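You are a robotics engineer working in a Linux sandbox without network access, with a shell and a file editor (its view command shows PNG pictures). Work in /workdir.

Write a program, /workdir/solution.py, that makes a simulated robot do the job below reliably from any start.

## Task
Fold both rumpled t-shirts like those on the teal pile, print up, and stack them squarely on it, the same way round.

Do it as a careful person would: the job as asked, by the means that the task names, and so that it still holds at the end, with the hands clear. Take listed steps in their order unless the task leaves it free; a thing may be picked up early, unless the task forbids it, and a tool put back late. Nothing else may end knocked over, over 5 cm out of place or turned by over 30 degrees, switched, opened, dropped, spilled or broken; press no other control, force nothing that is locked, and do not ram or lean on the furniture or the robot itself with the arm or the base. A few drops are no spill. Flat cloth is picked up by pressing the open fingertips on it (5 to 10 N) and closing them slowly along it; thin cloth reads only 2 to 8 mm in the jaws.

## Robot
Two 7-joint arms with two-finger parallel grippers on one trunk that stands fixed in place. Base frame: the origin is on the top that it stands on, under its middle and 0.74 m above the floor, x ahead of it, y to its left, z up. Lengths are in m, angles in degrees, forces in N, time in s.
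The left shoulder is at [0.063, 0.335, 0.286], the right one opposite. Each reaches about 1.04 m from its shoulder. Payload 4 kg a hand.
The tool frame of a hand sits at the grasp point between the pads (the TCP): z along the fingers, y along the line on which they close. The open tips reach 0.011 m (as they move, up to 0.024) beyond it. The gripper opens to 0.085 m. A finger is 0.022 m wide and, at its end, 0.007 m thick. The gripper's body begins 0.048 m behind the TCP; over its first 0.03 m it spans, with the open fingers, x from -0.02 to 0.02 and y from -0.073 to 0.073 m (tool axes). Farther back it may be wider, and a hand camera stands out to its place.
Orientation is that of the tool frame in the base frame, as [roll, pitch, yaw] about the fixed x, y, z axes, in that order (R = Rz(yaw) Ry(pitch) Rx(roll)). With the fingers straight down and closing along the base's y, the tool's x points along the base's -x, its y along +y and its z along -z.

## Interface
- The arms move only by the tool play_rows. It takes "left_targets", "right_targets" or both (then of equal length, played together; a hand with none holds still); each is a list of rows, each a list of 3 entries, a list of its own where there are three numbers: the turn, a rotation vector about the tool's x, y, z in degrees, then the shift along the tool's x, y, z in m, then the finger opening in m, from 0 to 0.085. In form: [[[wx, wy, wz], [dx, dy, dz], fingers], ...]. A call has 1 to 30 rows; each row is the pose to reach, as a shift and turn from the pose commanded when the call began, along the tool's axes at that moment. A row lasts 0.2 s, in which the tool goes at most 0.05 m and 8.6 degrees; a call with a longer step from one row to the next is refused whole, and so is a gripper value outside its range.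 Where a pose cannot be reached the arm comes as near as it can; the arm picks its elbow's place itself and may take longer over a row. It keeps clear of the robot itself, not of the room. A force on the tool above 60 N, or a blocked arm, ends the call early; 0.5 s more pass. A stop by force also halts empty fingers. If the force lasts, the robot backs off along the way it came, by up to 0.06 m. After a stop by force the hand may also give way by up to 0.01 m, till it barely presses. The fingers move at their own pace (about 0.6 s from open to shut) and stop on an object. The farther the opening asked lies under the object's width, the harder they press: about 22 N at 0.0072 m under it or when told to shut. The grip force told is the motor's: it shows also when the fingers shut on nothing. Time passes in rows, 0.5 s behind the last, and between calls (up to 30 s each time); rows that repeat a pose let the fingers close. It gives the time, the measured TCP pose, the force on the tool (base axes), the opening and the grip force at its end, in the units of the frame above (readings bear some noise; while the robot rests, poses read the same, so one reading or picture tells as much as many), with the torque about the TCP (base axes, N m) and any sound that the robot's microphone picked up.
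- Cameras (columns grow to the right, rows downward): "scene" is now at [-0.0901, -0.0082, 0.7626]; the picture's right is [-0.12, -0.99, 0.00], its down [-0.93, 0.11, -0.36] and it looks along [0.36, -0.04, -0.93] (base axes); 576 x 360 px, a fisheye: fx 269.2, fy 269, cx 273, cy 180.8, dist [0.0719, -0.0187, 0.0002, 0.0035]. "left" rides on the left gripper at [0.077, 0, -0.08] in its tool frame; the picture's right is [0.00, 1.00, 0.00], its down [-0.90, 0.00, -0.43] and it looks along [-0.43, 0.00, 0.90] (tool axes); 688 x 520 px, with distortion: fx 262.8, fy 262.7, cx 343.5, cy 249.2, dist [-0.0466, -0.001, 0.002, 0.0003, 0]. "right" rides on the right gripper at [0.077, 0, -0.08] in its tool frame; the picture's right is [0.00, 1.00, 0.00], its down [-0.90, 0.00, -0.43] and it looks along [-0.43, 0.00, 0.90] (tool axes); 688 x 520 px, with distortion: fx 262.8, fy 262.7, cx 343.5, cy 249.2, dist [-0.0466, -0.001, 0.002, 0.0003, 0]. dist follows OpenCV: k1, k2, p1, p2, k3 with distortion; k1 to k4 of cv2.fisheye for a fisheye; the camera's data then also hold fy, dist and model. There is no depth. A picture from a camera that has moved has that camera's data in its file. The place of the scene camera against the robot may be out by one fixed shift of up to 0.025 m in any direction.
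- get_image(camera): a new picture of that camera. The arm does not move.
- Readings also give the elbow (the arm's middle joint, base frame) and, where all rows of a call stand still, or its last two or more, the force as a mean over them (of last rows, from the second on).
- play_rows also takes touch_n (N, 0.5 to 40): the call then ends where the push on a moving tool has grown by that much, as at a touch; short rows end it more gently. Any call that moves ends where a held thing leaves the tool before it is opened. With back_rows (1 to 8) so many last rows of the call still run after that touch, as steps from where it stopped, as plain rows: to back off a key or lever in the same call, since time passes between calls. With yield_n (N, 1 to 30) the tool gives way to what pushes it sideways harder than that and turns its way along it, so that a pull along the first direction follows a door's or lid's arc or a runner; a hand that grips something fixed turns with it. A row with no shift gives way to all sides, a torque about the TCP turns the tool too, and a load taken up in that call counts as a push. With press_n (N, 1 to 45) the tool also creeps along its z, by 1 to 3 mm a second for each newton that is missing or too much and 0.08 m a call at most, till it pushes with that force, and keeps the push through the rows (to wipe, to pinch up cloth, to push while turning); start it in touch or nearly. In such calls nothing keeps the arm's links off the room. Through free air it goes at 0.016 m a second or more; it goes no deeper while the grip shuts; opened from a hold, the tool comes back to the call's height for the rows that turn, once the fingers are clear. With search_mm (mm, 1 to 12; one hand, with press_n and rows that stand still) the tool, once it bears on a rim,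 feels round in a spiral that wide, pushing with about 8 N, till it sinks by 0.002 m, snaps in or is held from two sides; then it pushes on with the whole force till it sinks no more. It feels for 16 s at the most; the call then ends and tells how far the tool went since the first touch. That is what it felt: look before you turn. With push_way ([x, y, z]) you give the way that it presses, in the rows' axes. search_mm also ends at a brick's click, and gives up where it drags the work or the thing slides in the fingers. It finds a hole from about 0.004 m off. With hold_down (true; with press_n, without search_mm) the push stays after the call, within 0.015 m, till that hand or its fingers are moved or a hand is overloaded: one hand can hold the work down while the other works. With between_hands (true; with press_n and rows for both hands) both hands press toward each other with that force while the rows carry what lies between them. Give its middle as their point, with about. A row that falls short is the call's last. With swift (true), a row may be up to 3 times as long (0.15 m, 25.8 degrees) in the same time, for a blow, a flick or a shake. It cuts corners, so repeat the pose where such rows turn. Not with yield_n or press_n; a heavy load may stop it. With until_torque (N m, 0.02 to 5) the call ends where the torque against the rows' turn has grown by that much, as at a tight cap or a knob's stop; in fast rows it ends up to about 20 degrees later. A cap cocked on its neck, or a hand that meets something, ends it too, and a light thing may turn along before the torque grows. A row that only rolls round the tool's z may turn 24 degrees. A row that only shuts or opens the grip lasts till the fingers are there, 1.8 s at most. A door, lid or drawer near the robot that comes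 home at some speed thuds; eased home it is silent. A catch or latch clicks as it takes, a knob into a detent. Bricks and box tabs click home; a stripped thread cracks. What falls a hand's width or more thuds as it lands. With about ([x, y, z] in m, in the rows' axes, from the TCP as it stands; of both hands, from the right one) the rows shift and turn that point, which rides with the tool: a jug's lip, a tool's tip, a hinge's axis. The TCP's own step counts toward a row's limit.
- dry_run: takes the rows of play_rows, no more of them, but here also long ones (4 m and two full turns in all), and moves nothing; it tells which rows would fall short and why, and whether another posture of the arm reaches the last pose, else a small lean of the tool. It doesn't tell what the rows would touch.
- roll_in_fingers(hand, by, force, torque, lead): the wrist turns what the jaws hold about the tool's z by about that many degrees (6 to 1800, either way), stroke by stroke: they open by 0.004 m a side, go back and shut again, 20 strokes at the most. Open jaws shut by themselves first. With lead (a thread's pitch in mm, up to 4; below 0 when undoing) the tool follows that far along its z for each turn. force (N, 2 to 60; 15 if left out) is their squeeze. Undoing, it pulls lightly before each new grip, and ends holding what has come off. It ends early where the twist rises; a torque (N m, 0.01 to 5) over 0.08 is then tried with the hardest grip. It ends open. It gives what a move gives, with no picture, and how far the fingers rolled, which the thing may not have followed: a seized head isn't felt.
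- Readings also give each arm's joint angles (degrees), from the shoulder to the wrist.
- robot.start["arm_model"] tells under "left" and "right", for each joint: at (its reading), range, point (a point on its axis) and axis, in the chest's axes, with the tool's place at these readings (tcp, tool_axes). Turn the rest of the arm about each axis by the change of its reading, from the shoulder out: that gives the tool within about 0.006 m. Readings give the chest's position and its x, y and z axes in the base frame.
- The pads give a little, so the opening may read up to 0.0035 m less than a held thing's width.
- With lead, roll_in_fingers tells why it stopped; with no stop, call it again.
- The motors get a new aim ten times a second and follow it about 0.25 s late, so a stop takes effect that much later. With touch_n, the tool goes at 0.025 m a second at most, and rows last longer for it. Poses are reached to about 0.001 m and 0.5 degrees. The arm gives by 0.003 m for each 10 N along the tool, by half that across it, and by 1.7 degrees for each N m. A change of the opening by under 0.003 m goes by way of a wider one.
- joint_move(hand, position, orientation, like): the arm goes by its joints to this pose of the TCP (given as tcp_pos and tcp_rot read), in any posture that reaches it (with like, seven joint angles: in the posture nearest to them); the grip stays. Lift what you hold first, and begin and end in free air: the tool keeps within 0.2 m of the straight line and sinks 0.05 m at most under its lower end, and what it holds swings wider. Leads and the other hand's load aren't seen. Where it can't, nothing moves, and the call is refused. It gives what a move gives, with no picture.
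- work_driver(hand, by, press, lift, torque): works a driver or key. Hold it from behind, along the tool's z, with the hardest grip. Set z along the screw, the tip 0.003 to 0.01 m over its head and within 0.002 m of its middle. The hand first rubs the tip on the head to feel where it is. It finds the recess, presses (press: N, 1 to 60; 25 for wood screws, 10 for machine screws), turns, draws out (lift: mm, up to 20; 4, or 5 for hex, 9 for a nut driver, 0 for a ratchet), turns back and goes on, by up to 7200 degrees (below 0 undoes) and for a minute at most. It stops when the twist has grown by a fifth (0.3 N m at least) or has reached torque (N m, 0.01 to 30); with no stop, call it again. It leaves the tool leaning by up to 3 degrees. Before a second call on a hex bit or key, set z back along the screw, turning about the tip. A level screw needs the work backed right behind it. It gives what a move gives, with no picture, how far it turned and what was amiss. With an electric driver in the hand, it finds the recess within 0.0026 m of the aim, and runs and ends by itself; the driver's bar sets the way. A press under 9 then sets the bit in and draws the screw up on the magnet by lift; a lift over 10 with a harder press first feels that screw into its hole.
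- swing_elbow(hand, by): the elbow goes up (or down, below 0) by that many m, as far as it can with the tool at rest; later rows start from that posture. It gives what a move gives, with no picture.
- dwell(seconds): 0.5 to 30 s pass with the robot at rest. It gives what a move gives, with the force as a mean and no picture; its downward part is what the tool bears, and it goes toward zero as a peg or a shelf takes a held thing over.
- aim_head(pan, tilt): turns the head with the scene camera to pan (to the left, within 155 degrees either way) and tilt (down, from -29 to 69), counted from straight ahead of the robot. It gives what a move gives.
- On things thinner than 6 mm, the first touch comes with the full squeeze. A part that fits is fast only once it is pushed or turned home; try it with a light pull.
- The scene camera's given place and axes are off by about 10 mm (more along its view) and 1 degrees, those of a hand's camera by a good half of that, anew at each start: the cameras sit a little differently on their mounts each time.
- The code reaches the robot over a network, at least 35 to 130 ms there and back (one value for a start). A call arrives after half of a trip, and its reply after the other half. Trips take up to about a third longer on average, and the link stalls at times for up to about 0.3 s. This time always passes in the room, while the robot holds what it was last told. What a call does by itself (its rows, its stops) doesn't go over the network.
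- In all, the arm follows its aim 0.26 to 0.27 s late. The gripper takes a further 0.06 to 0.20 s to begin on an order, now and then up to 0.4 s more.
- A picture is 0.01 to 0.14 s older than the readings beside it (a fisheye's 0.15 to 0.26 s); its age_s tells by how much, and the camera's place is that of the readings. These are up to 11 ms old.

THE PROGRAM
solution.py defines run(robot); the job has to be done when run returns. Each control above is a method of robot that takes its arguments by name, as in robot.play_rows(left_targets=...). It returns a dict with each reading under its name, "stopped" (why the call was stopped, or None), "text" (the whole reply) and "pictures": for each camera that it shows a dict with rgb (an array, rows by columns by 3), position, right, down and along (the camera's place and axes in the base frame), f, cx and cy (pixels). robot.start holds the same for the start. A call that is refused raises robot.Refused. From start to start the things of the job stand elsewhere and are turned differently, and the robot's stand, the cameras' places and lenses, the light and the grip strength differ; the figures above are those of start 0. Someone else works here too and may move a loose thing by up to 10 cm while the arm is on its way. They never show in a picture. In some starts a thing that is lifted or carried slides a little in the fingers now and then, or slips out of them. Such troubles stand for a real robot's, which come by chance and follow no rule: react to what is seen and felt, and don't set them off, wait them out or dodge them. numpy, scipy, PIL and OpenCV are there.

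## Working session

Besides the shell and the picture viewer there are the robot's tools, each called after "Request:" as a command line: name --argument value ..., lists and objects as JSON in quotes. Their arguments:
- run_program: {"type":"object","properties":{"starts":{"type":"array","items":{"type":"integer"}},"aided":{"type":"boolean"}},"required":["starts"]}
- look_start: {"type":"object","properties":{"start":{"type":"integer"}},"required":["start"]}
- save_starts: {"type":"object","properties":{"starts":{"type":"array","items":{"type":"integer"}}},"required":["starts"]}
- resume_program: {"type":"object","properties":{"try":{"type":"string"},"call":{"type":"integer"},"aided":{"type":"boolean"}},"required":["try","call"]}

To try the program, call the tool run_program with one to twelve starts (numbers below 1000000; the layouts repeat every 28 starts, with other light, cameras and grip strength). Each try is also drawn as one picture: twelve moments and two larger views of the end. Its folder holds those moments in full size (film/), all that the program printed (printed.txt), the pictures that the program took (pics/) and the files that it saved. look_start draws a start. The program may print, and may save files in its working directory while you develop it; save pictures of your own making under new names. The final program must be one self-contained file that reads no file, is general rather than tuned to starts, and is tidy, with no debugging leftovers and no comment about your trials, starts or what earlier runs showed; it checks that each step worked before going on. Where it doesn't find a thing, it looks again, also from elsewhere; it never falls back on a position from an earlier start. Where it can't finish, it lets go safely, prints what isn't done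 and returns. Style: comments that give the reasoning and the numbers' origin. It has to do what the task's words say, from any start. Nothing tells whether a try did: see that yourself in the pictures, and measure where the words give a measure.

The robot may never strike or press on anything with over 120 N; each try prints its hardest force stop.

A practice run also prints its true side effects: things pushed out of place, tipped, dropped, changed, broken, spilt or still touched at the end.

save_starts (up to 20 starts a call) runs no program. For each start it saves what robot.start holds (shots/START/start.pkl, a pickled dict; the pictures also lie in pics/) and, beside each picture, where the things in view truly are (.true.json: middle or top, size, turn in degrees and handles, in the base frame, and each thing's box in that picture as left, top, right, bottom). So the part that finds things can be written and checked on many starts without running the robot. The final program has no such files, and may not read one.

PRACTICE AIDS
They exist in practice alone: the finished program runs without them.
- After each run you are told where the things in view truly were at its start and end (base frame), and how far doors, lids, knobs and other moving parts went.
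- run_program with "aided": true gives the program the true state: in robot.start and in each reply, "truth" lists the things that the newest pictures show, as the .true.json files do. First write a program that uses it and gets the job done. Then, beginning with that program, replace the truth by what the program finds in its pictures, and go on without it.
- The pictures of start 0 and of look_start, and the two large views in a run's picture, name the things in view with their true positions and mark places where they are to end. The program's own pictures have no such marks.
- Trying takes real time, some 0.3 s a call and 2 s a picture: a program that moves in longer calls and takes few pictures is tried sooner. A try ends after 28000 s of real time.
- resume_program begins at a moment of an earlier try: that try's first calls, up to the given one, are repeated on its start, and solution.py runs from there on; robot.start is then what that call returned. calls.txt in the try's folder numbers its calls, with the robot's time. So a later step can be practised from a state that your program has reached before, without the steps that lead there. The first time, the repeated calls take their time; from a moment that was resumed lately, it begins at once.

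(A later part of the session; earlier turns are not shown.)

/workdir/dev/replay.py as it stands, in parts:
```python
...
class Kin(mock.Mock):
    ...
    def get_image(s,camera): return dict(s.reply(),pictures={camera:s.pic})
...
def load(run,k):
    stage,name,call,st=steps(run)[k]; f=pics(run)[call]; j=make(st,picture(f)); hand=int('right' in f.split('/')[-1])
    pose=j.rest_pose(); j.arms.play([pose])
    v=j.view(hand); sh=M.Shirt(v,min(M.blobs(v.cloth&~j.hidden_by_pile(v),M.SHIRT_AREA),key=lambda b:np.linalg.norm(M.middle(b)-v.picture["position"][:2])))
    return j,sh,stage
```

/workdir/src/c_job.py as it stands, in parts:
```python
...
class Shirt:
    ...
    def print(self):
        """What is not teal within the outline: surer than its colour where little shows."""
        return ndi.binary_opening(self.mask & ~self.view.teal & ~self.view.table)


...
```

```bash
cd /workdir; sed -n 420,800p src/c_job.py
```

```text
    def move_cloth(self, shirt, choices, route):
        spots = self.take(shirt, choices, route)
        self.carry(route(self.arms.pose, spots))
        self.let_go()

    def stretch(self, limit):
        """Move the hands apart until the edge between them is taut."""
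        poses = self.arms.pose.copy()
        across = (poses[LEFT, :Z] - poses[RIGHT, :Z]) / span_of(poses)
        wide = altered(poses, xy=poses[:, :Z] + np.outer(SIDES, across) * (limit - span_of(poses)) / 2)
        # A pinch holds about 6 N; the stop comes late enough to add 1 N to this.
        self.arms.play([wide], shift=0.005, touch_n=1.5)
        self.check_hold()
        return span_of(self.arms.pose) - 0.006

    def put_down(self):
        """After a setback, lay what the hands still hold on the work place."""
        arms = self.arms
        held = [hand for hand in self.holding if arms.width(hand) >= EMPTY / 4]
        if held:
            poses = arms.pose.copy()
            # Across the line between the hands: toward the robot, or away from the pile.
            way = unit(bearing(poses[LEFT, :Z] - poses[RIGHT, :Z]) + 90)
            way *= 0.1 * np.sign(way @ [-1, 0.5])
            over = self.work_centre() + poses[:, :Z] - poses[:, :Z].mean(0)
            high = altered(poses, z=HANG_HEIGHT)
            routes = [[high, altered(high, xy=over - way), altered(high, xy=over - way, z=0.3),
                       altered(poses, xy=over + way, z=0.04)]] if poses[held, Z].max() > 0.15 else []
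            lowered = altered(poses, held, z=np.minimum(poses[held, Z], self.room.pile_top + 0.03))
            for route in routes + [[lowered]]:
                with contextlib.suppress(Setback):
                    arms.follow(route)
                    break
        if self.holding:
            with contextlib.suppress(Setback):
                self.let_go()

    # ---- opening a shirt

    def lift_route(self, poses, start):
        """Stations that take a pinched shirt up and hang it over the start point."""
        centre, span = poses[:, :Z].mean(0), max(span_of(poses) - 0.02, LEAST_SPAN)
        stations = [altered(poses, z=0.08)]
        if centre[1] < self.room.pile.centre[1] + 0.1:
            # From beyond the pile, pass between it and the head pole.
            lane = (self.room.pile.centre[0] - self.room.pile.length / 2) / 2 + 0.06
            across = np.outer(SIDES, [0, span / 2])
            stations += [altered(poses, xy=[lane, min(centre[1] + 0.1, -0.3)] + across, z=0.3),
                         altered(poses, xy=[lane, -0.25] + across, z=HANG_HEIGHT + 0.02),
                         abreast(poses, np.array([lane + 0.03, start[1]]), HANG_HEIGHT + 0.02, span)]
        else:
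            stations.append(abreast(poses, (centre + start) / 2, 0.33, span))
        return stations + [abreast(poses, start, HANG_HEIGHT, span)]

    def collar_choices(self, shirt):
        """Pairs of corners at the collar end, in the hands that turn the print to the robot."""
        centre = middle(shirt.mask)
        parts = blobs(shirt.view.purple & shirt.mask, 0.0002) or blobs(shirt.print, 0.0001)
        # Face down, only the outline tells where the collar is; in doubt it is toward
        # the robot, where every laying puts it.
        headings = [bearing(centre - middle(parts[0]))] if parts else range(0, 360, 45)
        frame, _ = min((fit_shirt(shirt.mask, heading, [HALF_BODY] * 2) for heading in headings),
                       key=lambda fit: np.abs(fit[1]).mean() * (1 - 0.2 * unit(fit[0].heading)[0]))
        chest = middle(parts[0]) if parts else frame.to_table([-0.11, 0])
        way = bearing(chest - centre)
        # Shoulders and sleeves are within 0.21 of the chest. The wider apart and the
        # nearer to the collar end two corners are, the more surely the rest falls open.
        corners = [corner for corner in hull_corners(shirt.mask) if np.linalg.norm(corner - chest) < 0.21]
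        pairs = [pair for pair in itertools.combinations(corners, 2) if math.dist(*pair) > HALF_BODY]
        pairs = sorted(pairs, key=lambda pair: -math.dist(*pair) - 0.6 * np.mean(pair, 0) @ unit(way))[:3]
        if area(shirt.mask) > 0.085:    # three quarters open: the outline shows the shoulders
            pairs.insert(0, frame.to_table([[neck_line(HALF_BODY), side * HALF_BODY] for side in SIDES]))
        to_left = unit(way + (90 if parts else -90))
        for pair in pairs:
            yield from corner_choices(*sorted((inside_corner(shirt.mask, corner) for corner in pair),
                                              key=lambda point: -point @ to_left))
        # Where the arms would have to cross, hanging it by a side makes a quarter turn first.
        for side in SIDES:
            pair = end_corners(shirt.mask, way + 90 * side)
            yield from corner_choices(*sorted(pair, key=lambda point: -point[1]))

    def draw_nearer(self, shirt):
        """Drag a shirt that two hands cannot reach 0.1 toward a place where they can."""
        points, pile = MAP[shirt.mask], self.room.pile
        beyond_pile = points[:, 1].mean() < pile.centre[1]
        way = bearing((pile.centre - 0.22 if beyond_pile else self.work_centre()) - points.mean(0))
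        point = inside_corner(shirt.mask, points[(points @ unit(way)).argmax()])

        def route(poses, spots):
            return [altered(poses, spots, xy=point + drag * unit(way), z=0.02) for drag in (0, 0.1)]

        choices = [[{hand: Spot(point, way + turn)} for hand in (LEFT, RIGHT) for turn in (0, 90)]]
        self.move_cloth(shirt, choices, route)

    def open_up(self, shirt):
        """Hang the shirt from two corners of its collar end and lay it down hem first.

        It is laid toward the robot, so that the print goes down and the hem lies open
        at the far side.
        """
        work = self.work_centre()
        start = work + [0.16, 0.01]
        self.take(shirt, self.collar_choices(shirt), lambda poses, _: self.lift_route(poses, start))
        self.carry(self.lift_route(self.arms.pose, start))
        span = self.stretch(0.36)
        # The last 0.07 of the way drag the hem, which rolls out corners tucked under it.
        self.carry([abreast(self.arms.pose, work + [ahead, 0.01], height, span)
                    for ahead, height in ((0.17, 0.38), (0.09, 0.27), (-0.16, 0.045), (-0.19, 0.015))])
        self.let_go()

    def spread(self, shirt, corners):
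        """Hang the shirt from the corners of its hem and lay it down collar first."""
        work = self.work_centre()
        start = work - [0.13, 0]
        self.take(shirt, corner_choices(*corners), lambda poses, _: self.lift_route(poses, start))
        self.carry(self.lift_route(self.arms.pose, start))
        span = self.stretch(0.32)
        self.carry([abreast(self.arms.pose, work + [ahead, 0], height, span) for ahead, height in LAYING])
        self.let_go()

    def draw_side(self, shirt, frame, side, hung):
        """Take the shirt by one side and draw it that way, which opens the other side.

        Dragging rolls out a sleeve that is tucked under. What is doubled over on top only
        falls open when the shirt is hung. It goes left of the work place, or back onto it.
        """
        edges = side_edges(shirt.mask, frame, side)
        if hung:        # from nearer to the shoulder, or the collar end would sag into a pleat
            edges[0] = frame.to_table([-0.115, side * 0.175])
        points = np.array([inside_corner(shirt.mask, edge) for edge in edges])
        goal = Frame(self.work_centre() + ASIDE * (side == 1), 0)
        held = frame.to_local(points)
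        hang = side * held[:, 1] + HALF_SPAN
        # The free sleeve lands short and is dragged out; the right arm reaches to y = 0.37.
        short = np.clip(0.37 + side * goal.centre[1] - HALF_SPAN, 0, 0.06)

        def route(poses, spots):
            def station(back, height):
                return altered(poses, spots, xy=goal.to_table(held - np.outer(back, [0, side])), z=height,
                               yaw=poses[list(spots), YAW] - frame.heading)

            if not hung:
                return [altered(poses, spots, z=0.015), station(0, 0.011)]
            return [altered(poses, spots, z=0.06), station(0.55 * hang, 0.8 * hang),
                    station(hang + short, hang + 0.04), station(hang + short - 0.01, hang),
                    station(hang + short / 2 - 0.09, hang - 0.09), station(0.05, 0.035), station(0, 0.011)]

        turns, gap = ((0, -45, 45), PINCH_GAP) if hung else ((90, 45, -45, 0), EDGE_GAP)
        choices = [either_hand([Spot(point, frame.heading + side * turn, gap) for point in points])
                   for turn in turns]
        self.move_cloth(shirt, choices, route)

    # ---- folding

    def side_moves(self, shirt, frame, side, sides_in):
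        """Where sleeve and hem corner stand out beyond the crease, and where they are to go."""
        creases = self.room.pile.width / 2 + CREASES
        outward, moves = frame.heading + 90 * side, []
        # The bend of the fold takes up cloth: 0.012 of the body, 0.02 with the sleeve.
        for edge, crease, bend in zip(side_edges(shirt.mask, frame, side), creases, (0.02, 0.012)):
            spot = Spot(edge + (0.002 - EDGE_GAP / 2) * unit(outward), outward, EDGE_GAP)
            along, across = frame.to_local(spot.point)
            # What ends at the fingertips is the cloth that was under the inner finger.
            held = side * across - EDGE_GAP / 2
            if held > crease or side not in sides_in:
                crease = min(crease, held - 0.02)       # a narrower flap would spring back
                moves.append((spot, frame.to_table([along, side * (2 * crease + bend - held)])))
        return moves

    def fold_side(self, shirt, moves):
        """Turn the pinched edge in over the crease."""
        spots, targets = zip(*moves)
        self.move_cloth(shirt, [either_hand(spots)],
                        lambda poses, hands: fold_route(poses, hands, np.array(targets), 0.014, ARCH))

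    def fold_half(self, shirt, frame, half_width):
        """Turn the collar end over onto the hem, which brings the print on top."""
        # The hands are turned with the slope of the shoulders, the more so where the left
        # arm has to lean away from its base.
        choices = [[{hand: edge_spot(shirt.mask, frame.to_table([-0.14, side * (half_width - inset)]),
                                     frame.heading + 180 - side * turn, gap=WIDE_GAP, roll=THICK_ROLL)
                     for hand, side, turn in zip((LEFT, RIGHT), SIDES, turns)}]
                   for inset in (0.022, 0.035) for turns in ((15, 15), (0, 0), (-15, 15), (30, 30))]

        def route(poses, spots):
            local = frame.to_local(np.array([spot.point for spot in spots.values()]))
            # Each hand goes to its mirror image, less what the held ridge takes up.
            targets = frame.to_table(local * [-1, 1] - [0.02, 0])
            # The gripper's linkage stands out 0.066 toward the wall.
            targets[:, X] -= max(targets[:, X].max() + 0.066 - self.room.far_edge, 0)
            turns = [wrap(frame.heading + 180 - spot.outward) for spot in spots.values()]
            return fold_route(poses, spots, targets, 0.018, RAMP, turns)

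        self.move_cloth(shirt, choices, route)

    def move_packet(self, shirt, packet, goal, top):
        """Hang the folded shirt from its crease and lay it down at a height, collar first.

        Held there it cannot come undone, and hanging smooths the collar end.
        """
        choices = [[{hand: edge_spot(shirt.mask, packet.to_table([0, side * (packet.width / 2 - inset)]),
                                     packet.heading + 180, within=0.003, roll=THICK_ROLL)
                     for hand, side in enumerate(SIDES)}] for inset in (0.022, 0.035, 0.015)]

        def route(poses, spots):
            held = packet.to_local(np.array([spot.point for spot in spots.values()]))
            hang = packet.length / 2 - held[:, 0].mean() - PINCH_PULL
            clear = top + hang + 0.04

            def station(frame, back, height):
                return altered(poses, xy=frame.to_table(held + [back, 0]), z=height, roll=0,
                               yaw=poses[:, YAW] + wrap(frame.heading - packet.heading))

            stations = [station(packet, 0.03, 0.08), station(packet, 0.6 * hang, 0.85 * hang),
                        station(packet, 0.7 * hang, clear), station(goal, hang + PINCH_PULL, clear)]
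            # The hands sink more slowly than they move back at first, so that the collar
            # end trails and does not buckle.
            return stations + [station(goal, hang * (1 - part) + PINCH_PULL,
                                       top + 0.012 + (hang - 0.015) * (1 - part**1.5))
                               for part in np.linspace(0, 1, 9)]

        self.move_cloth(shirt, choices, route)

    def unfold(self, shirt, packet):
        """Undo the last fold by the hem, which shows beyond the collar once it has hung."""
        choices = [[{hand: edge_spot(shirt.mask, packet.to_table([0, side * across]), packet.heading,
                                     within=-0.012, gap=EDGE_GAP)
                     for hand, side in enumerate(SIDES)}] for across in (0.06, 0.07)]

        def route(poses, _):
            # The hands stop 0.015 earlier than for a flat shirt: turned so, they need more room.
            held = self.work_centre() - [0.015, 0] + poses[:, :Z] - poses[:, :Z].mean(0)
            laying = [altered(poses, xy=held + [ahead, 0], z=height)
                      for ahead, height in [(0.05, 0.3), (-0.13, HANG_HEIGHT), *LAYING]]
            return [altered(poses, z=0.05), *laying]

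        self.move_cloth(shirt, choices, route)

    # ---- one shirt from rumpled to stacked

    def as_packet(self, shirt):
        """The shirt's frame if it lies folded with the print up, else None."""
        pile = self.room.pile
        packet, depths = fit_frame(shirt.mask, Frame(middle(shirt.mask), 0, pile.length, pile.width),
                                   rectangle, sized=True)
        # Loose limits: whatever passes can still be smoothed or unfolded by its corners.
        in_size = abs(packet.length - pile.length) < 0.04 and abs(packet.width - pile.width) < 0.05
        square = np.abs(depths).mean() < 0.008
        return packet if in_size and square and area(shirt.print) > BEAR_AREA / 2 else None

    def is_tidy(self, shirt, packet):
        """Whether the whole print shows, with nothing sticking out 0.025 to its sides."""
        beside = packet.to_local(MAP[shirt.mask])[:, 1] - packet.to_local(middle(shirt.print))[1]
        overhang = np.percentile(np.abs(beside), 99.5) - self.room.pile.width / 2
        return area(shirt.print) > BEAR_AREA and overhang < 0.025

    def finish(self, shirt, packet, progress):
        """Stack a folded shirt if it is tidy; else smooth it, and next fold it anew."""
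        room = self.room
        if self.is_tidy(shirt, packet) or self.mendings == 3:
            self.track_pile()
            self.move_packet(shirt, packet, room.pile, room.pile_top)
            return Progress("stacked")
        self.mendings += 1
        if self.mendings % 2:
            self.move_packet(shirt, packet, Frame(self.work_centre() + [0.04, 0], 0), 0)
        else:
            self.unfold(shirt, packet)
        return progress

    def draw_open(self, shirt, frame, doubled, drawings):
        """Draw a flat shirt sideways if it is not ready for folding; tells whether it was.

        Each draw can open one side only, so there are up to six, for ever fewer reasons.
        """
        tucked = drawings < 3 and min(sleeve_share(shirt.mask, frame, side) for side in SIDES) < TUCKED
        # A hem corner that is tucked under by 0.025 would flip out of the fold.
        hems = {side: side * frame.to_local(side_edges(shirt.mask, frame, side))[1, 1] for side in SIDES}
        closed = doubled + [side for side in SIDES if drawings < 4 and hems[side] < HALF_BODY - 0.025]
        # Farther from the work place, the folds would be out of reach or meet the pile.
        astray = frame.centre - self.work_centre()
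        misplaced = np.linalg.norm(astray) > 0.04 or abs(frame.heading) > 10
        if drawings >= 6 or not (closed or tucked or misplaced):
            return False
        side = -closed[0] if closed else -1 if astray[1] > 0.03 else 1
        self.draw_side(shirt, frame, side, hung=bool(closed))
        return True

    def fold_on(self, shirt, progress):
        """The next step for a shirt that lies face down; None if it does not lie right."""
        crease = self.room.pile.width / 2 + CREASES.mean()
        options = [(HALF_BODY, crease if side in progress.sides_in else HALF_DOUBLED) for side in SIDES]
        headings = [0] if progress.sides_in else [0, 180]
        frame, depths, halves = min(((*fit_shirt(shirt.mask, heading, halves), halves)
                                     for heading in headings for halves in itertools.product(*options)),
                                    key=lambda fit: np.abs(fit[1]).mean())
        hem, left, right, neck = depths
        # No print may show, the collar has to point to the robot, and both ends have to fit.
        misfit = max(np.abs(hem).mean(), np.abs(neck).mean())
        if area(shirt.print) > BEAR_AREA / 20 or abs(frame.heading) > 90 or misfit > 0.015:
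            return None
        # An open side that falls 0.015 short is doubled over; a folded one may be 0.025 in.
        doubled = [side for side, out in zip(SIDES, halves + depths[1:3].mean(1))
                   if out < (crease - 0.025 if side in progress.sides_in else HALF_BODY - 0.015)]
        if not progress.sides_in and self.draw_open(shirt, frame, doubled, progress.drawings):
            return Progress("drawn", progress.drawings + 1)
        if doubled:
            return None
        for side in (-1, 1):
            moves = self.side_moves(shirt, frame, side, progress.sides_in)
            if moves:
                self.fold_side(shirt, moves)
                return Progress("flat", sides_in=progress.sides_in | {side})
        # Fold along the strip's own middle line; the two ends measured are 0.22 apart.
        off_middle = (left - right) / 2
        at_hem, at_shoulders = off_middle[:4].mean(), off_middle[-4:].mean()
        strip = Frame(frame.to_table([0, (at_hem + at_shoulders) / 2]),
                      frame.heading + np.degrees((at_hem - at_shoulders) / 0.22))
        self.fold_half(shirt, strip, crease + (left + right)[-4:].mean() / 2)
        return replace(progress, stage="folded")

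    def next_step(self, shirt, progress):
        """Do what the shirt's look calls for; returns the progress that should result."""
        if progress.stage in ("flat", "drawn", "folded"):
            packet = self.as_packet(shirt)
            if packet:
                return self.finish(shirt, packet, progress)
            after = self.fold_on(shirt, progress)
            if after:
                return after
        if progress.stage in ("open", "drawn"):
            corners = end_corners(shirt.mask, 0)
            ahead, across = corners[0] - corners[1]
            if across > max(0.12, abs(ahead)):      # half of a hem at the least, lying across
                self.spread(shirt, corners)
                return Progress("flat", progress.drawings)
        try:
            self.open_up(shirt)
        except OutOfReach:
            self.draw_nearer(shirt)
            return Progress()
        return Progress("open")

    def do_shirt(self):
        """Look and act in turn until one more shirt lies on the pile."""
        # Looks from here take in the rest of the table that the arms reach.
        elsewhere = np.array([(0.18, -0.55), (0.18, 0.15), (0.45, -0.6), (0.2, -0.2)])
        progress = Progress()
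        for _ in range(MOST_STEPS):
            try:
                shirt = self.look_at_shirt([self.work_centre(), *elsewhere])
                progress, self.setbacks = self.next_step(shirt, progress), 0
                caught = progress.stage != "rumpled" and self.caught_hands()
                if caught:
                    print("Setback: the shirt stayed on a finger.")
                    progress = Progress()
                    self.pull_off(caught)
            except Setback as setback:
                print(f"Setback: {setback}.")
                self.setbacks += 1
                if self.setbacks % 3 == 0 or (self.holding and progress.stage == "open"):
                    progress = Progress()
                self.put_down()
            if progress.stage == "stacked":
                self.room.pile_top += PACKET_THICKNESS
                self.stacked, self.mendings = self.stacked + 1, 0
                return
        raise Stuck("a shirt would not lie right")

    def check_top(self):
        """See whether the shirt just laid matches the pile, to 0.025 and 10 degrees."""
        pile, top = self.room.pile, self.look_at_pile()
        offset, turn = np.linalg.norm(top.centre - pile.centre), abs(wrap(top.heading - pile.heading))
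        if offset > 0.025 or turn > 10:
            self.faults.append(f"shirt {self.stacked} is {offset:.3f} m and {turn:.0f} degrees off the pile")
        if max(abs(top.length - pile.length), abs(top.width - pile.width)) > 0.035:
            self.faults.append(f"shirt {self.stacked} is not folded to the pile's size")
        self.top = top


def run(robot):
```

```bash
cd /workdir; cat dev/foot.py dev/exp.py dev/mk.sh; head -c 600 dev/tab.py; ls dev; ls runs/029_start91 runs/029_start89; cat runs/029_start89/printed.txt
```

```text
# ===================== development only =====================
import time, pickle, traceback
_T0=time.time()
def _log(*a):
    with open('log.txt','a') as f: print(*a,file=f)

class _Spy:
    def __init__(s,r): s.r=r; s.start=r.start; s.Refused=r.Refused; s.n=0; s.t=0
    def __getattr__(s,name):
        f=getattr(s.r,name)
        def g(**k):
            s.n+=1; r=f(**k); s.t=r.get('t',s.t)
            if name=='get_image': return r
            if name=='dry_run': _log(f' #{s.n} dry',r['text'][:200].replace('\n',' | ')); return r
            o=f" #{s.n} t={r['t']} real={time.time()-_T0:.0f} "+' '.join(f'{a}={v}' for a,v in k.items() if 'targets' not in a)
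            for h in HANDS:
                if h+'_targets' in k or name!='play_rows':
                    o+=f" |{h[0]}{len(k.get(h+'_targets',[]))} {np.round(r[h+'_tcp_pos'],3).tolist()} F{r[h+'_wrist_force']} w={r[h+'_gripper_width']*1000:.1f} g={r[h+'_finger_force']:.0f} j{np.round(r[h+'_joint angles']).astype(int).tolist()}".replace(', ',' ')
            for l in r['text'].split('\n'):
                if not any(l.startswith(k) for k in ('t:','left_','right_','chest','head','left joints','right joints')): o+='\n     !! '+l[:220]
            _log(o); return r
        return g
_S={'n':0,'img':None,'name':None}
def _pt(p): return (int(round((MAP[0,-1,1]-p[1])/CELL)),int(round((MAP[-1,0,0]-p[0])/CELL)))
def _save(view,name):
    _S['n']+=1; _S['img']=np.ascontiguousarray(view.rgb[::-1,::-1,::-1]); _S['name']=f"v{_S['n']:02d}_{name}.png"; cv2.imwrite(_S['name'],_S['img'])
def _scene(job,name):
    _S['n']+=1; cv2.imwrite(f"s{_S['n']:02d}_{name}.jpg",job.robot.get_image(camera='scene')['pictures']['scene']['rgb'][:,:,::-1])
class _Done(Exception): pass
_Job=Job
class Job(_Job):
    steps=0; stage=''
    def view(s,*a,**k): s.lastview=_Job.view(s,*a,**k); return s.lastview
    def survey(s):
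        if DEV.get('state'):
            st=DEV['state']; s.mounts=np.array(st[0]); s.room.far_edge,s.room.pile_top=st[1:3]; s.room.pile=Frame(np.array(st[3][:2]),*st[3][2:]); s.top=Frame(np.array(st[4][:2]),*st[4][2:]); s.stacked=st[5]; return
        _Job.survey(s); _log('SURVEY',s.room,np.round(s.mounts,4).tolist())
    def state(s):
        f=lambda p:[round(float(v),4) for v in (*p.centre,p.heading,p.length,p.width)]
        return [np.round(s.mounts,5).tolist(),round(float(s.room.far_edge),4),round(float(s.room.pile_top),4),f(s.room.pile),f(s.top),s.stacked]
    def look_at_pile(s,*a,**k):
        keep=_S['img'],_S['name']
        try: r=_Job.look_at_pile(s,*a,**k); _log('PILE',np.round([*r.centre,r.heading,r.length,r.width],3).tolist()); return r
        finally: _save(s.lastview,'pile'); _S['img'],_S['name']=keep
    def next_step(s,shirt,progress):
        stage=progress.stage+str(progress.drawings or '')+'s'*len(progress.sides_in); _log('PROGRESS',progress)
        s.stage=stage; _save(shirt.view,stage.replace(' ','')); _log(f"STEP {stage} {_S['name']} call={s.robot.n} t={s.robot.t} area={area(shirt.mask):.3f} print={area(shirt.print):.4f} STATE={s.state()}")
        s.steps+=1
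        if s.steps>DEV.get('steps',99) or DEV.get('stop')==(s.stacked,stage): raise _Done()
        return _Job.next_step(s,shirt,progress)
    def pinch(s,down,hands):
        for h in hands:
            d=unit(down[h,YAW]+90)*down[h,GAP]/2; e=unit(down[h,YAW])*0.011
            for k in (1,-1): cv2.line(_S['img'],_pt(down[h,:2]+k*d+e),_pt(down[h,:2]+k*d-e),(0,0,255) if h else (0,255,255),1)
        cv2.imwrite(_S['name'],_S['img']); _Job.pinch(s,down,hands)
        _log('PINCH',s.stage,np.round(down[hands][:,[0,1,3,4,5]],3).tolist(),'w',[round(1000*s.arms.width(h),1) for h in hands])
    def stretch(s,*a):
        r=_Job.stretch(s,*a); _log('SPAN',round(r,3))
        return r
    def let_go(s,*a,**k):
        if DEV.get('scene') and s.stage in ('folded',): _scene(s,'letgo')
        return _Job.let_go(s,*a,**k)
    def do_shirt(s,*a,**k):
        st=DEV.pop('stage',None)
        if s.stacked>=DEV.get('shirts',2): raise _Done()
        return _Job.do_shirt(s)
_fit=fit_frame
def fit_frame(mask,guess,outline,sized=False):
    f,d=_fit(mask,guess,outline,sized); _log('FIT',np.round([*f.centre,f.heading,f.length,f.width],3).tolist(),'mean',np.round(1000*d.reshape(4,-1).mean(1)).astype(int).tolist(),'abs',np.round(1000*abs(d).reshape(4,-1).mean(1)).astype(int).tolist()); return f,d
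_ss=sleeve_share
def sleeve_share(m,f,side):
    r=_ss(m,f,side); _log('SLEEVE',side,round(r,2)); return r
_run=run
def run(robot):
    global print
    import builtins
    real=builtins.print
    def print(*a,**k):
        if 'file' in k: return real(*a,**k)
        _log('PRINT',*a); real(*a)
    setup(robot)
    try: _run(_Spy(robot))
    except _Done: pass
    except Exception: _log(traceback.format_exc()); raise
DEV={'steps':40}
def setup(robot):
    v=np.array(robot.start['left_tcp_pos']+robot.start['right_tcp_pos'])
    if any(np.abs(v-TAB[i][0]).max()<0.0008 for i in (2,6)):
        DEV['shirts']=1; DEV['steps']=20
        Job.is_tidy=lambda s,*a: s.mendings>=2
cat src/a_arms.py src/b_see.py src/c_job.py > src/main.py
cat src/main.py dev/foot.py dev/tab.py dev/exp.py > solution.py
TAB={0: ([0.5435, -0.0008, 0.3209, 0.5506, -0.4736, 0.2619], [(0.0, 0.218, 0.154), (0.0, 0.155, -0.59)]), 1: ([0.3754, 0.0214, 0.2733, 0.5479, -0.4991, 0.2627], [(-4.3, 0.234, 0.151), (1.4, 0.213, -0.562)]), 2: ([0.5421, 0.0373, 0.3207, 0.4895, -0.5345, 0.3283], [(18.6, 0.246, 0.122), (7.3, 0.145, -0.534)]), 3: ([0.5425, 0.0319, 0.3125, 0.4742, -0.5234, 0.3434], [(6.1, 0.197, 0.192), (21.5, 0.186, -0.525)]), 4: ([0.5431, 0.0188, 0.3211, 0.4403, -0.4458, 0.3153], [(8.4, 0.214, 0.194), (23.9, 0.212, -0.519)]), 5: ([0.4473, 0.1069, 0.2817, 0.5037, -0.2788, 0.2775], [(14.3, 0.172, 0.197), (20.9, 0bank.py
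base.py
calsim.py
cam.py
e1.py
ends.py
exp.py
ext.py
foot.py
hf.py
hook1.py
hook2.py
hs.py
kin.py
mk.sh
mkhf.py
mktab.py
mock.py
multi.py
proj.py
q.py
replay.py
see.py
sheet.py
sheet0.png
sheet1.png
sheet2.png
sheet3.png
show.py
t1.py
t2.py
t_fit.py
t_hw.py
t_pp.py
t_pull.py
t_same.py
tab.py
v.png
v1.png
xs.py
zoom.py
runs/029_start89:
calls.txt
film.png
printed.txt
solution.py

runs/029_start91:
calls.txt
film.png
printed.txt
solution.py
Setback: an arm fell short of its goal.
Setback: an arm fell short of its goal.
```

View /workdir/runs/029_start91/film.png

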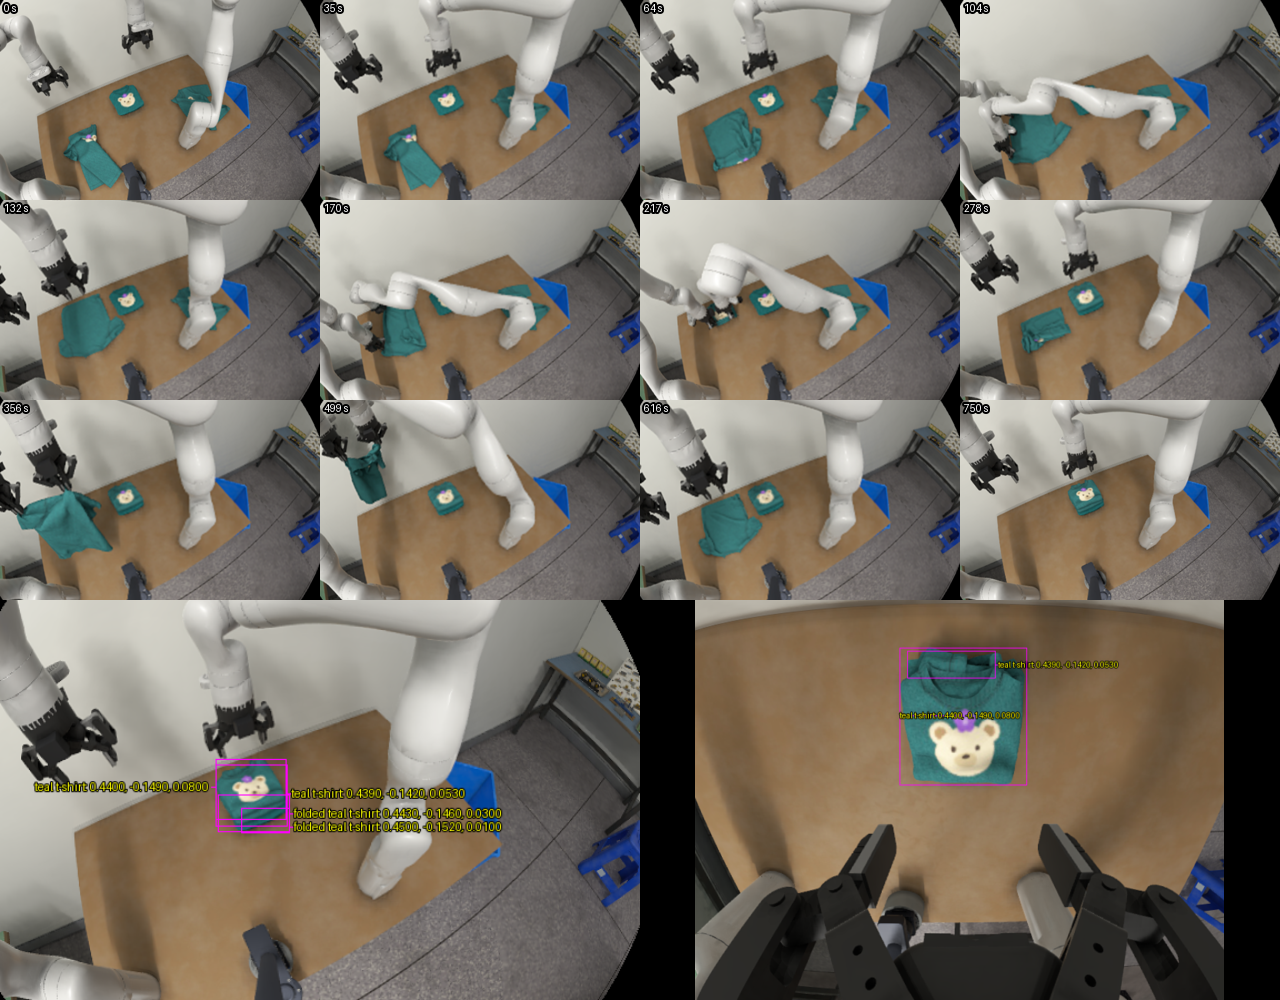

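```bash
cd /workdir; cp solution.py /tmp/final_029.py; cat > solution.py <<'E'
import cv2
def run(robot):
    print(robot.start["text"])
    print(robot.start["stopped"])
    for c in ("scene","left","right"):
        r=robot.get_image(camera=c)
        cv2.imwrite("p_"+c+".png", r["pictures"][c]["rgb"][:,:,::-1])
    robot.aim_head(pan=50, tilt=60)
    r=robot.get_image(camera="scene")
    cv2.imwrite("p_scene2.png", r["pictures"]["scene"]["rgb"][:,:,::-1])
E
```

```text
(no output)
```

Request:
resume_program --try "029_start91" --call 127

```text
start 91: the program ran to its end; ended at 256 s after 5 calls; force stops 0; side effects: cub shirt is still touched; picture: runs/030_start91/film.png
truly, at the start (base frame, m): teal t-shirt middle [0.232, 0.163, 0.009]; teal t-shirt middle [0.197, -0.535, 0.009]; folded teal t-shirt middle [0.443, -0.146, 0.03], turned -89.0 degrees; folded teal t-shirt middle [0.45, -0.152, 0.01], turned -91.0 degrees
truly, at the end (base frame, m): teal t-shirt middle [0.444, -0.136, 0.055]; teal t-shirt middle [0.28, 0.165, 0.009]; folded teal t-shirt middle [0.442, -0.146, 0.03], turned -89.0 degrees
t: 253.8
left_tcp_pos: [0.2044, 0.2763, 0.0391]
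left_tcp_rot: [179.9, 24.7, 0.1]
left_wrist_force: [0.8, -0.4, 2.9]
left_torque: [-0.04, -0.07, -0.02]
left_gripper_width: 0.0034
left_finger_force: 36.9
left_joint angles: [17.9, 34.7, 9.7, 138.4, -17.2, 33.1, 7.7]
left_elbow: [0.2897, 0.2584, 0.63]
right_tcp_pos: [0.1941, 0.0169, 0.0388]
right_tcp_rot: [179.9, -0.2, -0.2]
right_wrist_force: [-0.2, 0.4, 0.0]
right_torque: [0.0, 0.0, -0.03]
right_gripper_width: 0.0029
right_finger_force: 36.7
right_joint angles: [-77.2, -46.7, -124.6, 119.1, -56.2, 45.8, -12.0]
right_elbow: [-0.0255, -0.0301, 0.5692]
left joints allow a turn about the tool's z of: [290.0, -240.0]
right joints allow a turn about the tool's z of: [0.0, -230.0]
chest position: [-0.0001, 0.0, 0.2861]
chest axes: [[1.0, 0.0, 0.0], [0.0, 1.0, 0.0], [0.0, 0.0, 1.0]]
head pan, tilt: [-28.5, 56.8]
None
```

```bash
cd /workdir; cp /tmp/final_029.py solution.py; ls runs | grep -E '^02[3-8]' | tr '\n' ' '; echo; cat > dev/post.py <<'E'
import sys,re,numpy as np
for d in sys.argv[1:]:
    try: L=open(d+'/log.txt').read().split('\n')
    except: continue
    out=[];stage=''
    for l in L:
        if l.startswith('STEP'): stage=l.split()[1]
        if l.startswith('PRINT'): out.append(l[:90])
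        if not l.startswith(' #'): continue
        for m in re.finditer(r'\|([lr])(\d+) \[([^\]]*)\].*?j\[([^\]]*)\]',l):
            j=np.array(m.group(4).split(),int)
            if abs(j[2])>75: out.append(f"{l.split()[0]} {stage} {m.group(1)} [{m.group(3)}] {j.tolist()}")
    print(d,len(out))
    for o in out[:8]: print('    ',o)
E
python3 dev/post.py runs/026_start* runs/025_start*
```

```text
023_start10 024_start21 024_start23 024_start25 024_start27 024_start33 024_start37 025_start30 025_start34 025_start40 025_start42 025_start43 025_start45 025_start52 025_start54 026_start2 026_start56 026_start57 026_start59 026_start6 026_start64 026_start67 026_start69 026_start72 026_start74 026_start76 026_start78 027_start72 028_start72 
runs/026_start2 1
     #1  r [0.359 -0.35 0.329] [77, 26, 114, 105, -24, 86, -139]
runs/026_start56 2
     #1  r [0.36 -0.349 0.342] [79, 24, 114, 103, -22, 87, -142]
     #151 drawn2 l [0.334 0.085 0.446] [-11, 18, -80, 74, 23, 100, -64]
runs/026_start57 9
     #12  r [0.387 -0.201 0.294] [130, -19, 90, 107, 24, 71, -47]
     #14  r [0.387 -0.201 0.294] [130, -19, 90, 107, 24, 71, -47]
     #16  r [0.389 -0.197 0.294] [132, -19, 91, 106, 24, 71, -48]
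     #96 rumpled r [0.427 -0.014 0.481] [-114, -35, -103, 41, -40, 118, -17]
     #97 rumpled r [0.539 -0.015 0.47] [-124, -41, -104, 34, -45, 109, -14]
     #98 rumpled r [0.54 -0.033 0.471] [-123, -39, -102, 37, -44, 108, -11]
     #99 rumpled r [0.196 -0.033 0.04] [-77, -46, -120, 127, -61, 45, -1]
     #100 rumpled r [0.196 -0.032 0.09] [-71, -41, -111, 124, -51, 51, -9]
runs/026_start59 6
     #97 rumpled r [0.461 -0.015 0.479] [-113, -36, -100, 42, -41, 112, -14]
     #98 rumpled r [0.539 -0.014 0.472] [-124, -41, -102, 32, -46, 110, -14]
     #99 rumpled r [0.539 -0.025 0.472] [-124, -40, -101, 35, -46, 109, -12]
     #100 rumpled r [0.196 -0.023 0.038] [-76, -47, -120, 126, -62, 46, -1]
     #101 rumpled r [0.196 -0.023 0.089] [-71, -42, -111, 124, -52, 52, -9]
     #102 rumpled r [0.392 -0.198 0.294] [-94, -20, -94, 103, -22, 72, 5]
runs/026_start6 0
runs/026_start64 6
     #112 rumpled r [0.263 -0.012 0.492] [-74, -20, -100, 61, -19, 109, -35]
     #113 rumpled r [0.539 -0.013 0.471] [-126, -39, -111, 33, -40, 108, -16]
     #114 rumpled r [0.539 -0.025 0.471] [-125, -38, -112, 36, -37, 106, -14]
     #115 rumpled r [0.198 -0.022 0.041] [-77, -46, -120, 125, -60, 45, -3]
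     #116 rumpled r [0.195 -0.02 0.09] [-71, -41, -113, 123, -50, 52, -11]
     #117 rumpled r [0.388 -0.202 0.29] [-94, -19, -95, 104, -20, 70, 4]
runs/026_start67 8
     #1  r [0.359 -0.349 0.271] [75, 23, 105, 114, -23, 74, -143]
     #111 rumpled r [0.302 -0.016 0.488] [-82, -29, -86, 59, -31, 114, -21]
     #112 rumpled r [0.536 -0.014 0.474] [-124, -41, -102, 33, -46, 110, -14]
     #113 rumpled r [0.536 -0.033 0.473] [-123, -39, -101, 38, -44, 108, -11]
     #114 rumpled r [0.193 -0.034 0.038] [-77, -46, -120, 128, -62, 44, 0]
     #115 rumpled r [0.19 -0.033 0.09] [-70, -40, -111, 125, -51, 51, -8]
     #116 rumpled r [0.391 -0.195 0.294] [-95, -20, -95, 103, -21, 72, 4]
     #117 rumpled r [0.391 -0.195 0.293] [-95, -20, -95, 103, -21, 72, 4]
runs/026_start69 6
     #115 rumpled r [0.504 -0.015 0.48] [-126, -39, -109, 30, -43, 116, -17]
     #116 rumpled r [0.538 -0.014 0.472] [-124, -40, -106, 34, -42, 108, -15]
     #117 rumpled r [0.539 -0.028 0.47] [-123, -39, -105, 38, -41, 106, -12]
     #118 rumpled r [0.194 -0.029 0.041] [-76, -47, -118, 127, -62, 47, 0]
     #119 rumpled r [0.195 -0.028 0.09] [-71, -42, -111, 124, -52, 52, -8]
     #120 rumpled r [0.39 -0.197 0.291] [-94, -21, -94, 103, -22, 72, 6]
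runs/026_start72 7
     #113 rumpled r [0.462 -0.013 0.48] [-114, -36, -101, 41, -41, 112, -15]
     #114 rumpled r [0.538 -0.014 0.472] [-125, -41, -103, 32, -46, 110, -15]
     #115 rumpled r [0.534 -0.031 0.474] [-123, -40, -101, 37, -44, 108, -11]
     #116 rumpled r [0.195 -0.034 0.038] [-76, -47, -119, 128, -62, 46, 1]
     #117 rumpled r [0.197 -0.032 0.086] [-71, -42, -111, 125, -53, 51, -7]
     #118 rumpled r [0.39 -0.194 0.296] [-94, -21, -93, 102, -22, 72, 6]
     PRINT Setback: the shirt has moved.
runs/026_start74 0
runs/026_start76 7
     #1  r [0.359 -0.351 0.308] [75, 27, 112, 108, -25, 83, -137]
     #94 rumpled r [0.423 -0.016 0.484] [-113, -35, -102, 42, -40, 118, -16]
     #95 rumpled r [0.538 -0.014 0.474] [-125, -41, -103, 32, -46, 110, -15]
     #96 rumpled r [0.537 -0.037 0.473] [-123, -39, -102, 38, -44, 108, -11]
     #97 rumpled r [0.194 -0.036 0.037] [-76, -46, -119, 128, -63, 45, 1]
     #98 rumpled r [0.193 -0.037 0.088] [-71, -41, -111, 126, -52, 51, -7]
     #99 rumpled r [0.391 -0.198 0.292] [-95, -21, -94, 103, -22, 71, 6]
runs/026_start78 2
     PRINT Setback: an arm fell short of its goal.
     #90 foldedss r [0.237 -0.601 0.451] [31, -2, 87, 80, 2, 99, 56]
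runs/025_start30 7
     #1  r [0.36 -0.35 0.295] [75, 25, 109, 110, -24, 79, -140]
     #95 rumpled r [0.459 -0.017 0.482] [-113, -36, -99, 42, -41, 113, -14]
     #96 rumpled r [0.539 -0.014 0.473] [-124, -41, -101, 33, -47, 110, -14]
     #97 rumpled r [0.539 -0.036 0.472] [-123, -40, -100, 38, -46, 108, -10]
     #98 rumpled r [0.194 -0.034 0.04] [-76, -47, -118, 127, -62, 47, 0]
     #99 rumpled r [0.194 -0.032 0.091] [-70, -41, -110, 125, -52, 52, -7]
     #100 rumpled r [0.387 -0.195 0.295] [-93, -21, -93, 103, -22, 72, 6]
runs/025_start34 7
     #1  r [0.36 -0.349 0.34] [75, 28, 115, 103, -26, 90, -136]
     #111 rumpled r [0.425 -0.018 0.484] [-113, -34, -103, 42, -40, 118, -16]
     #112 rumpled r [0.536 -0.014 0.471] [-124, -41, -104, 33, -45, 109, -14]
     #113 rumpled r [0.536 -0.023 0.472] [-123, -40, -103, 35, -44, 108, -13]
     #114 rumpled r [0.194 -0.018 0.039] [-76, -46, -121, 125, -61, 45, -3]
     #115 rumpled r [0.193 -0.019 0.09] [-71, -40, -114, 123, -50, 50, -11]
     #116 rumpled r [0.391 -0.198 0.295] [-95, -19, -96, 103, -20, 71, 4]
runs/025_start40 7
     #1  r [0.361 -0.35 0.305] [74, 28, 111, 109, -26, 83, -137]
     #97 rumpled r [0.463 -0.015 0.477] [-114, -37, -100, 42, -41, 113, -15]
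     #98 rumpled r [0.537 -0.016 0.473] [-124, -41, -102, 33, -46, 110, -14]
     #99 rumpled r [0.537 -0.028 0.474] [-123, -40, -101, 36, -45, 108, -12]
     #100 rumpled r [0.195 -0.026 0.038] [-76, -46, -120, 127, -62, 45, -2]
     #101 rumpled r [0.195 -0.026 0.089] [-71, -41, -112, 124, -52, 51, -9]
     #102 rumpled r [0.39 -0.199 0.294] [-94, -19, -95, 103, -20, 71, 4]
runs/025_start42 6
     #96 rumpled r [0.346 -0.017 0.488] [-93, -30, -92, 54, -33, 114, -18]
     #97 rumpled r [0.542 -0.016 0.476] [-126, -41, -102, 31, -48, 111, -14]
     #98 rumpled r [0.54 -0.033 0.474] [-124, -40, -102, 36, -44, 108, -11]
     #99 rumpled r [0.198 -0.033 0.038] [-77, -46, -119, 127, -62, 45, 1]
     #100 rumpled r [0.199 -0.032 0.088] [-72, -41, -111, 125, -52, 51, -7]
     #101 rumpled r [0.39 -0.192 0.293] [-94, -21, -94, 103, -22, 72, 4]
runs/025_start43 8
     #12  r [0.396 -0.211 0.294] [129, -17, 93, 106, 22, 70, -42]
     #15  r [0.389 -0.197 0.295] [131, -16, 93, 106, 21, 69, -44]
     #132 rumpled r [0.5 -0.017 0.476] [-123, -40, -100, 33, -48, 116, -14]
     #133 rumpled r [0.539 -0.017 0.471] [-123, -41, -99, 34, -48, 110, -13]
     #134 rumpled r [0.538 -0.045 0.472] [-122, -40, -97, 40, -46, 108, -8]
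     #135 rumpled r [0.191 -0.043 0.04] [-76, -46, -118, 130, -63, 45, 3]
     #136 rumpled r [0.192 -0.044 0.089] [-70, -40, -110, 127, -52, 51, -6]
     #137 rumpled r [0.388 -0.198 0.293] [-94, -21, -93, 103, -22, 72, 6]
runs/025_start45 0
runs/025_start52 7
     #1  r [0.358 -0.35 0.317] [78, 25, 112, 107, -23, 83, -141]
     #153 rumpled r [0.303 -0.009 0.489] [-82, -30, -86, 58, -33, 115, -21]
     #154 rumpled r [0.539 -0.013 0.471] [-124, -41, -104, 33, -45, 109, -14]
     #155 rumpled r [0.538 -0.022 0.474] [-124, -40, -103, 35, -45, 109, -13]
     #156 rumpled r [0.193 -0.023 0.04] [-76, -47, -119, 126, -60, 47, -3]
     #157 rumpled r [0.192 -0.02 0.093] [-70, -42, -111, 123, -51, 53, -11]
     #158 rumpled r [0.391 -0.197 0.292] [-95, -20, -95, 103, -21, 71, 5]
runs/025_start54 14
     #1  r [0.358 -0.349 0.281] [-77, 14, -86, 109, 15, 70, 166]
     #2  r [0.358 -0.349 0.282] [-76, 14, -85, 109, 15, 70, 166]
     #7  r [0.331 -0.508 0.324] [-148, -13, -98, 99, -13, 79, 52]
     #9  r [0.331 -0.508 0.324] [-148, -13, -98, 99, -13, 79, 52]
     #11  r [0.331 -0.508 0.324] [-148, -13, -98, 99, -13, 79, 52]
     #13  r [0.392 -0.156 0.294] [-92, -26, -92, 100, -27, 75, 5]
     #15  r [0.392 -0.156 0.294] [-92, -26, -92, 100, -27, 75, 5]
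     #17  r [0.39 -0.149 0.294] [-92, -27, -93, 100, -28, 75, 4]
```

```bash
cd /workdir; python3 - <<'E'
import pickle,glob
s=pickle.load(open(sorted(glob.glob('shots/*/start.pkl'))[0],'rb'))
import pprint
pprint.pprint(s['arm_model']['right'],width=160)
E
cat dev/kin.py | head -60; python3 - <<'E'
import cv2,numpy as np
d='/workdir/runs/030_start91/'
a=[cv2.imread(d+f'p_{n}.png') for n in ('scene','scene2','left','right')]
top=np.hstack([cv2.resize(x,(688,430)) for x in a[:2]]); cv2.imwrite('/tmp/a.png',np.vstack([top,np.hstack(a[2:])]))
E
```

```text
{'at': [11.5, 35.12, 50.26, 76.6, -26.67, 80.31, -142.14],
 'axis': [[0.0, 0.0, 1.0],
          [-0.1994, 0.9799, 0.0],
          [-0.5637, -0.1147, -0.818],
          [0.4889, 0.7519, -0.4423],
          [-0.7783, 0.605, 0.1681],
          [0.6137, 0.7895, 0.0001],
          [-0.0002, 0.0, 1.0]],
 'point': [[0.06, -0.33, -0.1283],
           [0.0611, -0.3353, 0.0],
           [0.1809, -0.3174, 0.1721],
           [0.3026, -0.2885, 0.3414],
           [0.468, -0.4098, 0.3035],
           [0.5505, -0.4737, 0.2857],
           [0.5507, -0.4736, 0.1183]],
 'range': [[-175.0, 175.0], [-126.0, 126.0], [-175.0, 175.0], [2.0, 145.0], [-175.0, 175.0], [-117.0, 117.0], [-175.0, 175.0]],
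 'slides': [False, False, False, False, False, False, False],
 'tcp': [0.5507, -0.4736, -0.0238],
 'tool_axes': [[-1.0, 0.0, -0.0002], [0.0, 1.0, 0.0], [0.0002, 0.0, -1.0]]}
SH={'left':np.array([0.063,0.335,0.286]),'right':np.array([0.063,-0.335,0.286])}
def reach_ok(h,q):
    M=rot(q).as_matrix(); W=np.array(q[:3])-0.31*M[:,2]; d=W-SH[h]; D=np.linalg.norm(d)
    if not 0.256<D<0.72: return False
    phi=np.degrees(np.arctan2(d[1],d[0]))
    if abs(q[3]-phi-180)>145: return False
    k=(0.421**2-0.314**2+D*D)/(2*D); e=d/D; up=np.array([0,0,1.])-e[2]*e; up/=np.linalg.norm(up)
    E=SH[h]+k*e+np.sqrt(0.421**2-k*k)*up
    if (W-E)@M[:,2]/0.314<np.cos(np.radians(110)): return False
    for P in (np.array(q[:3]),np.array(q[:3])+M@[0.07,0,-0.09],np.array(q[:3])-0.15*M[:,2],W):
        if np.hypot(*P[:2])<0.14 or np.hypot(P[0]-0.06,abs(P[1])-0.33)<0.12: return False
    return True
```

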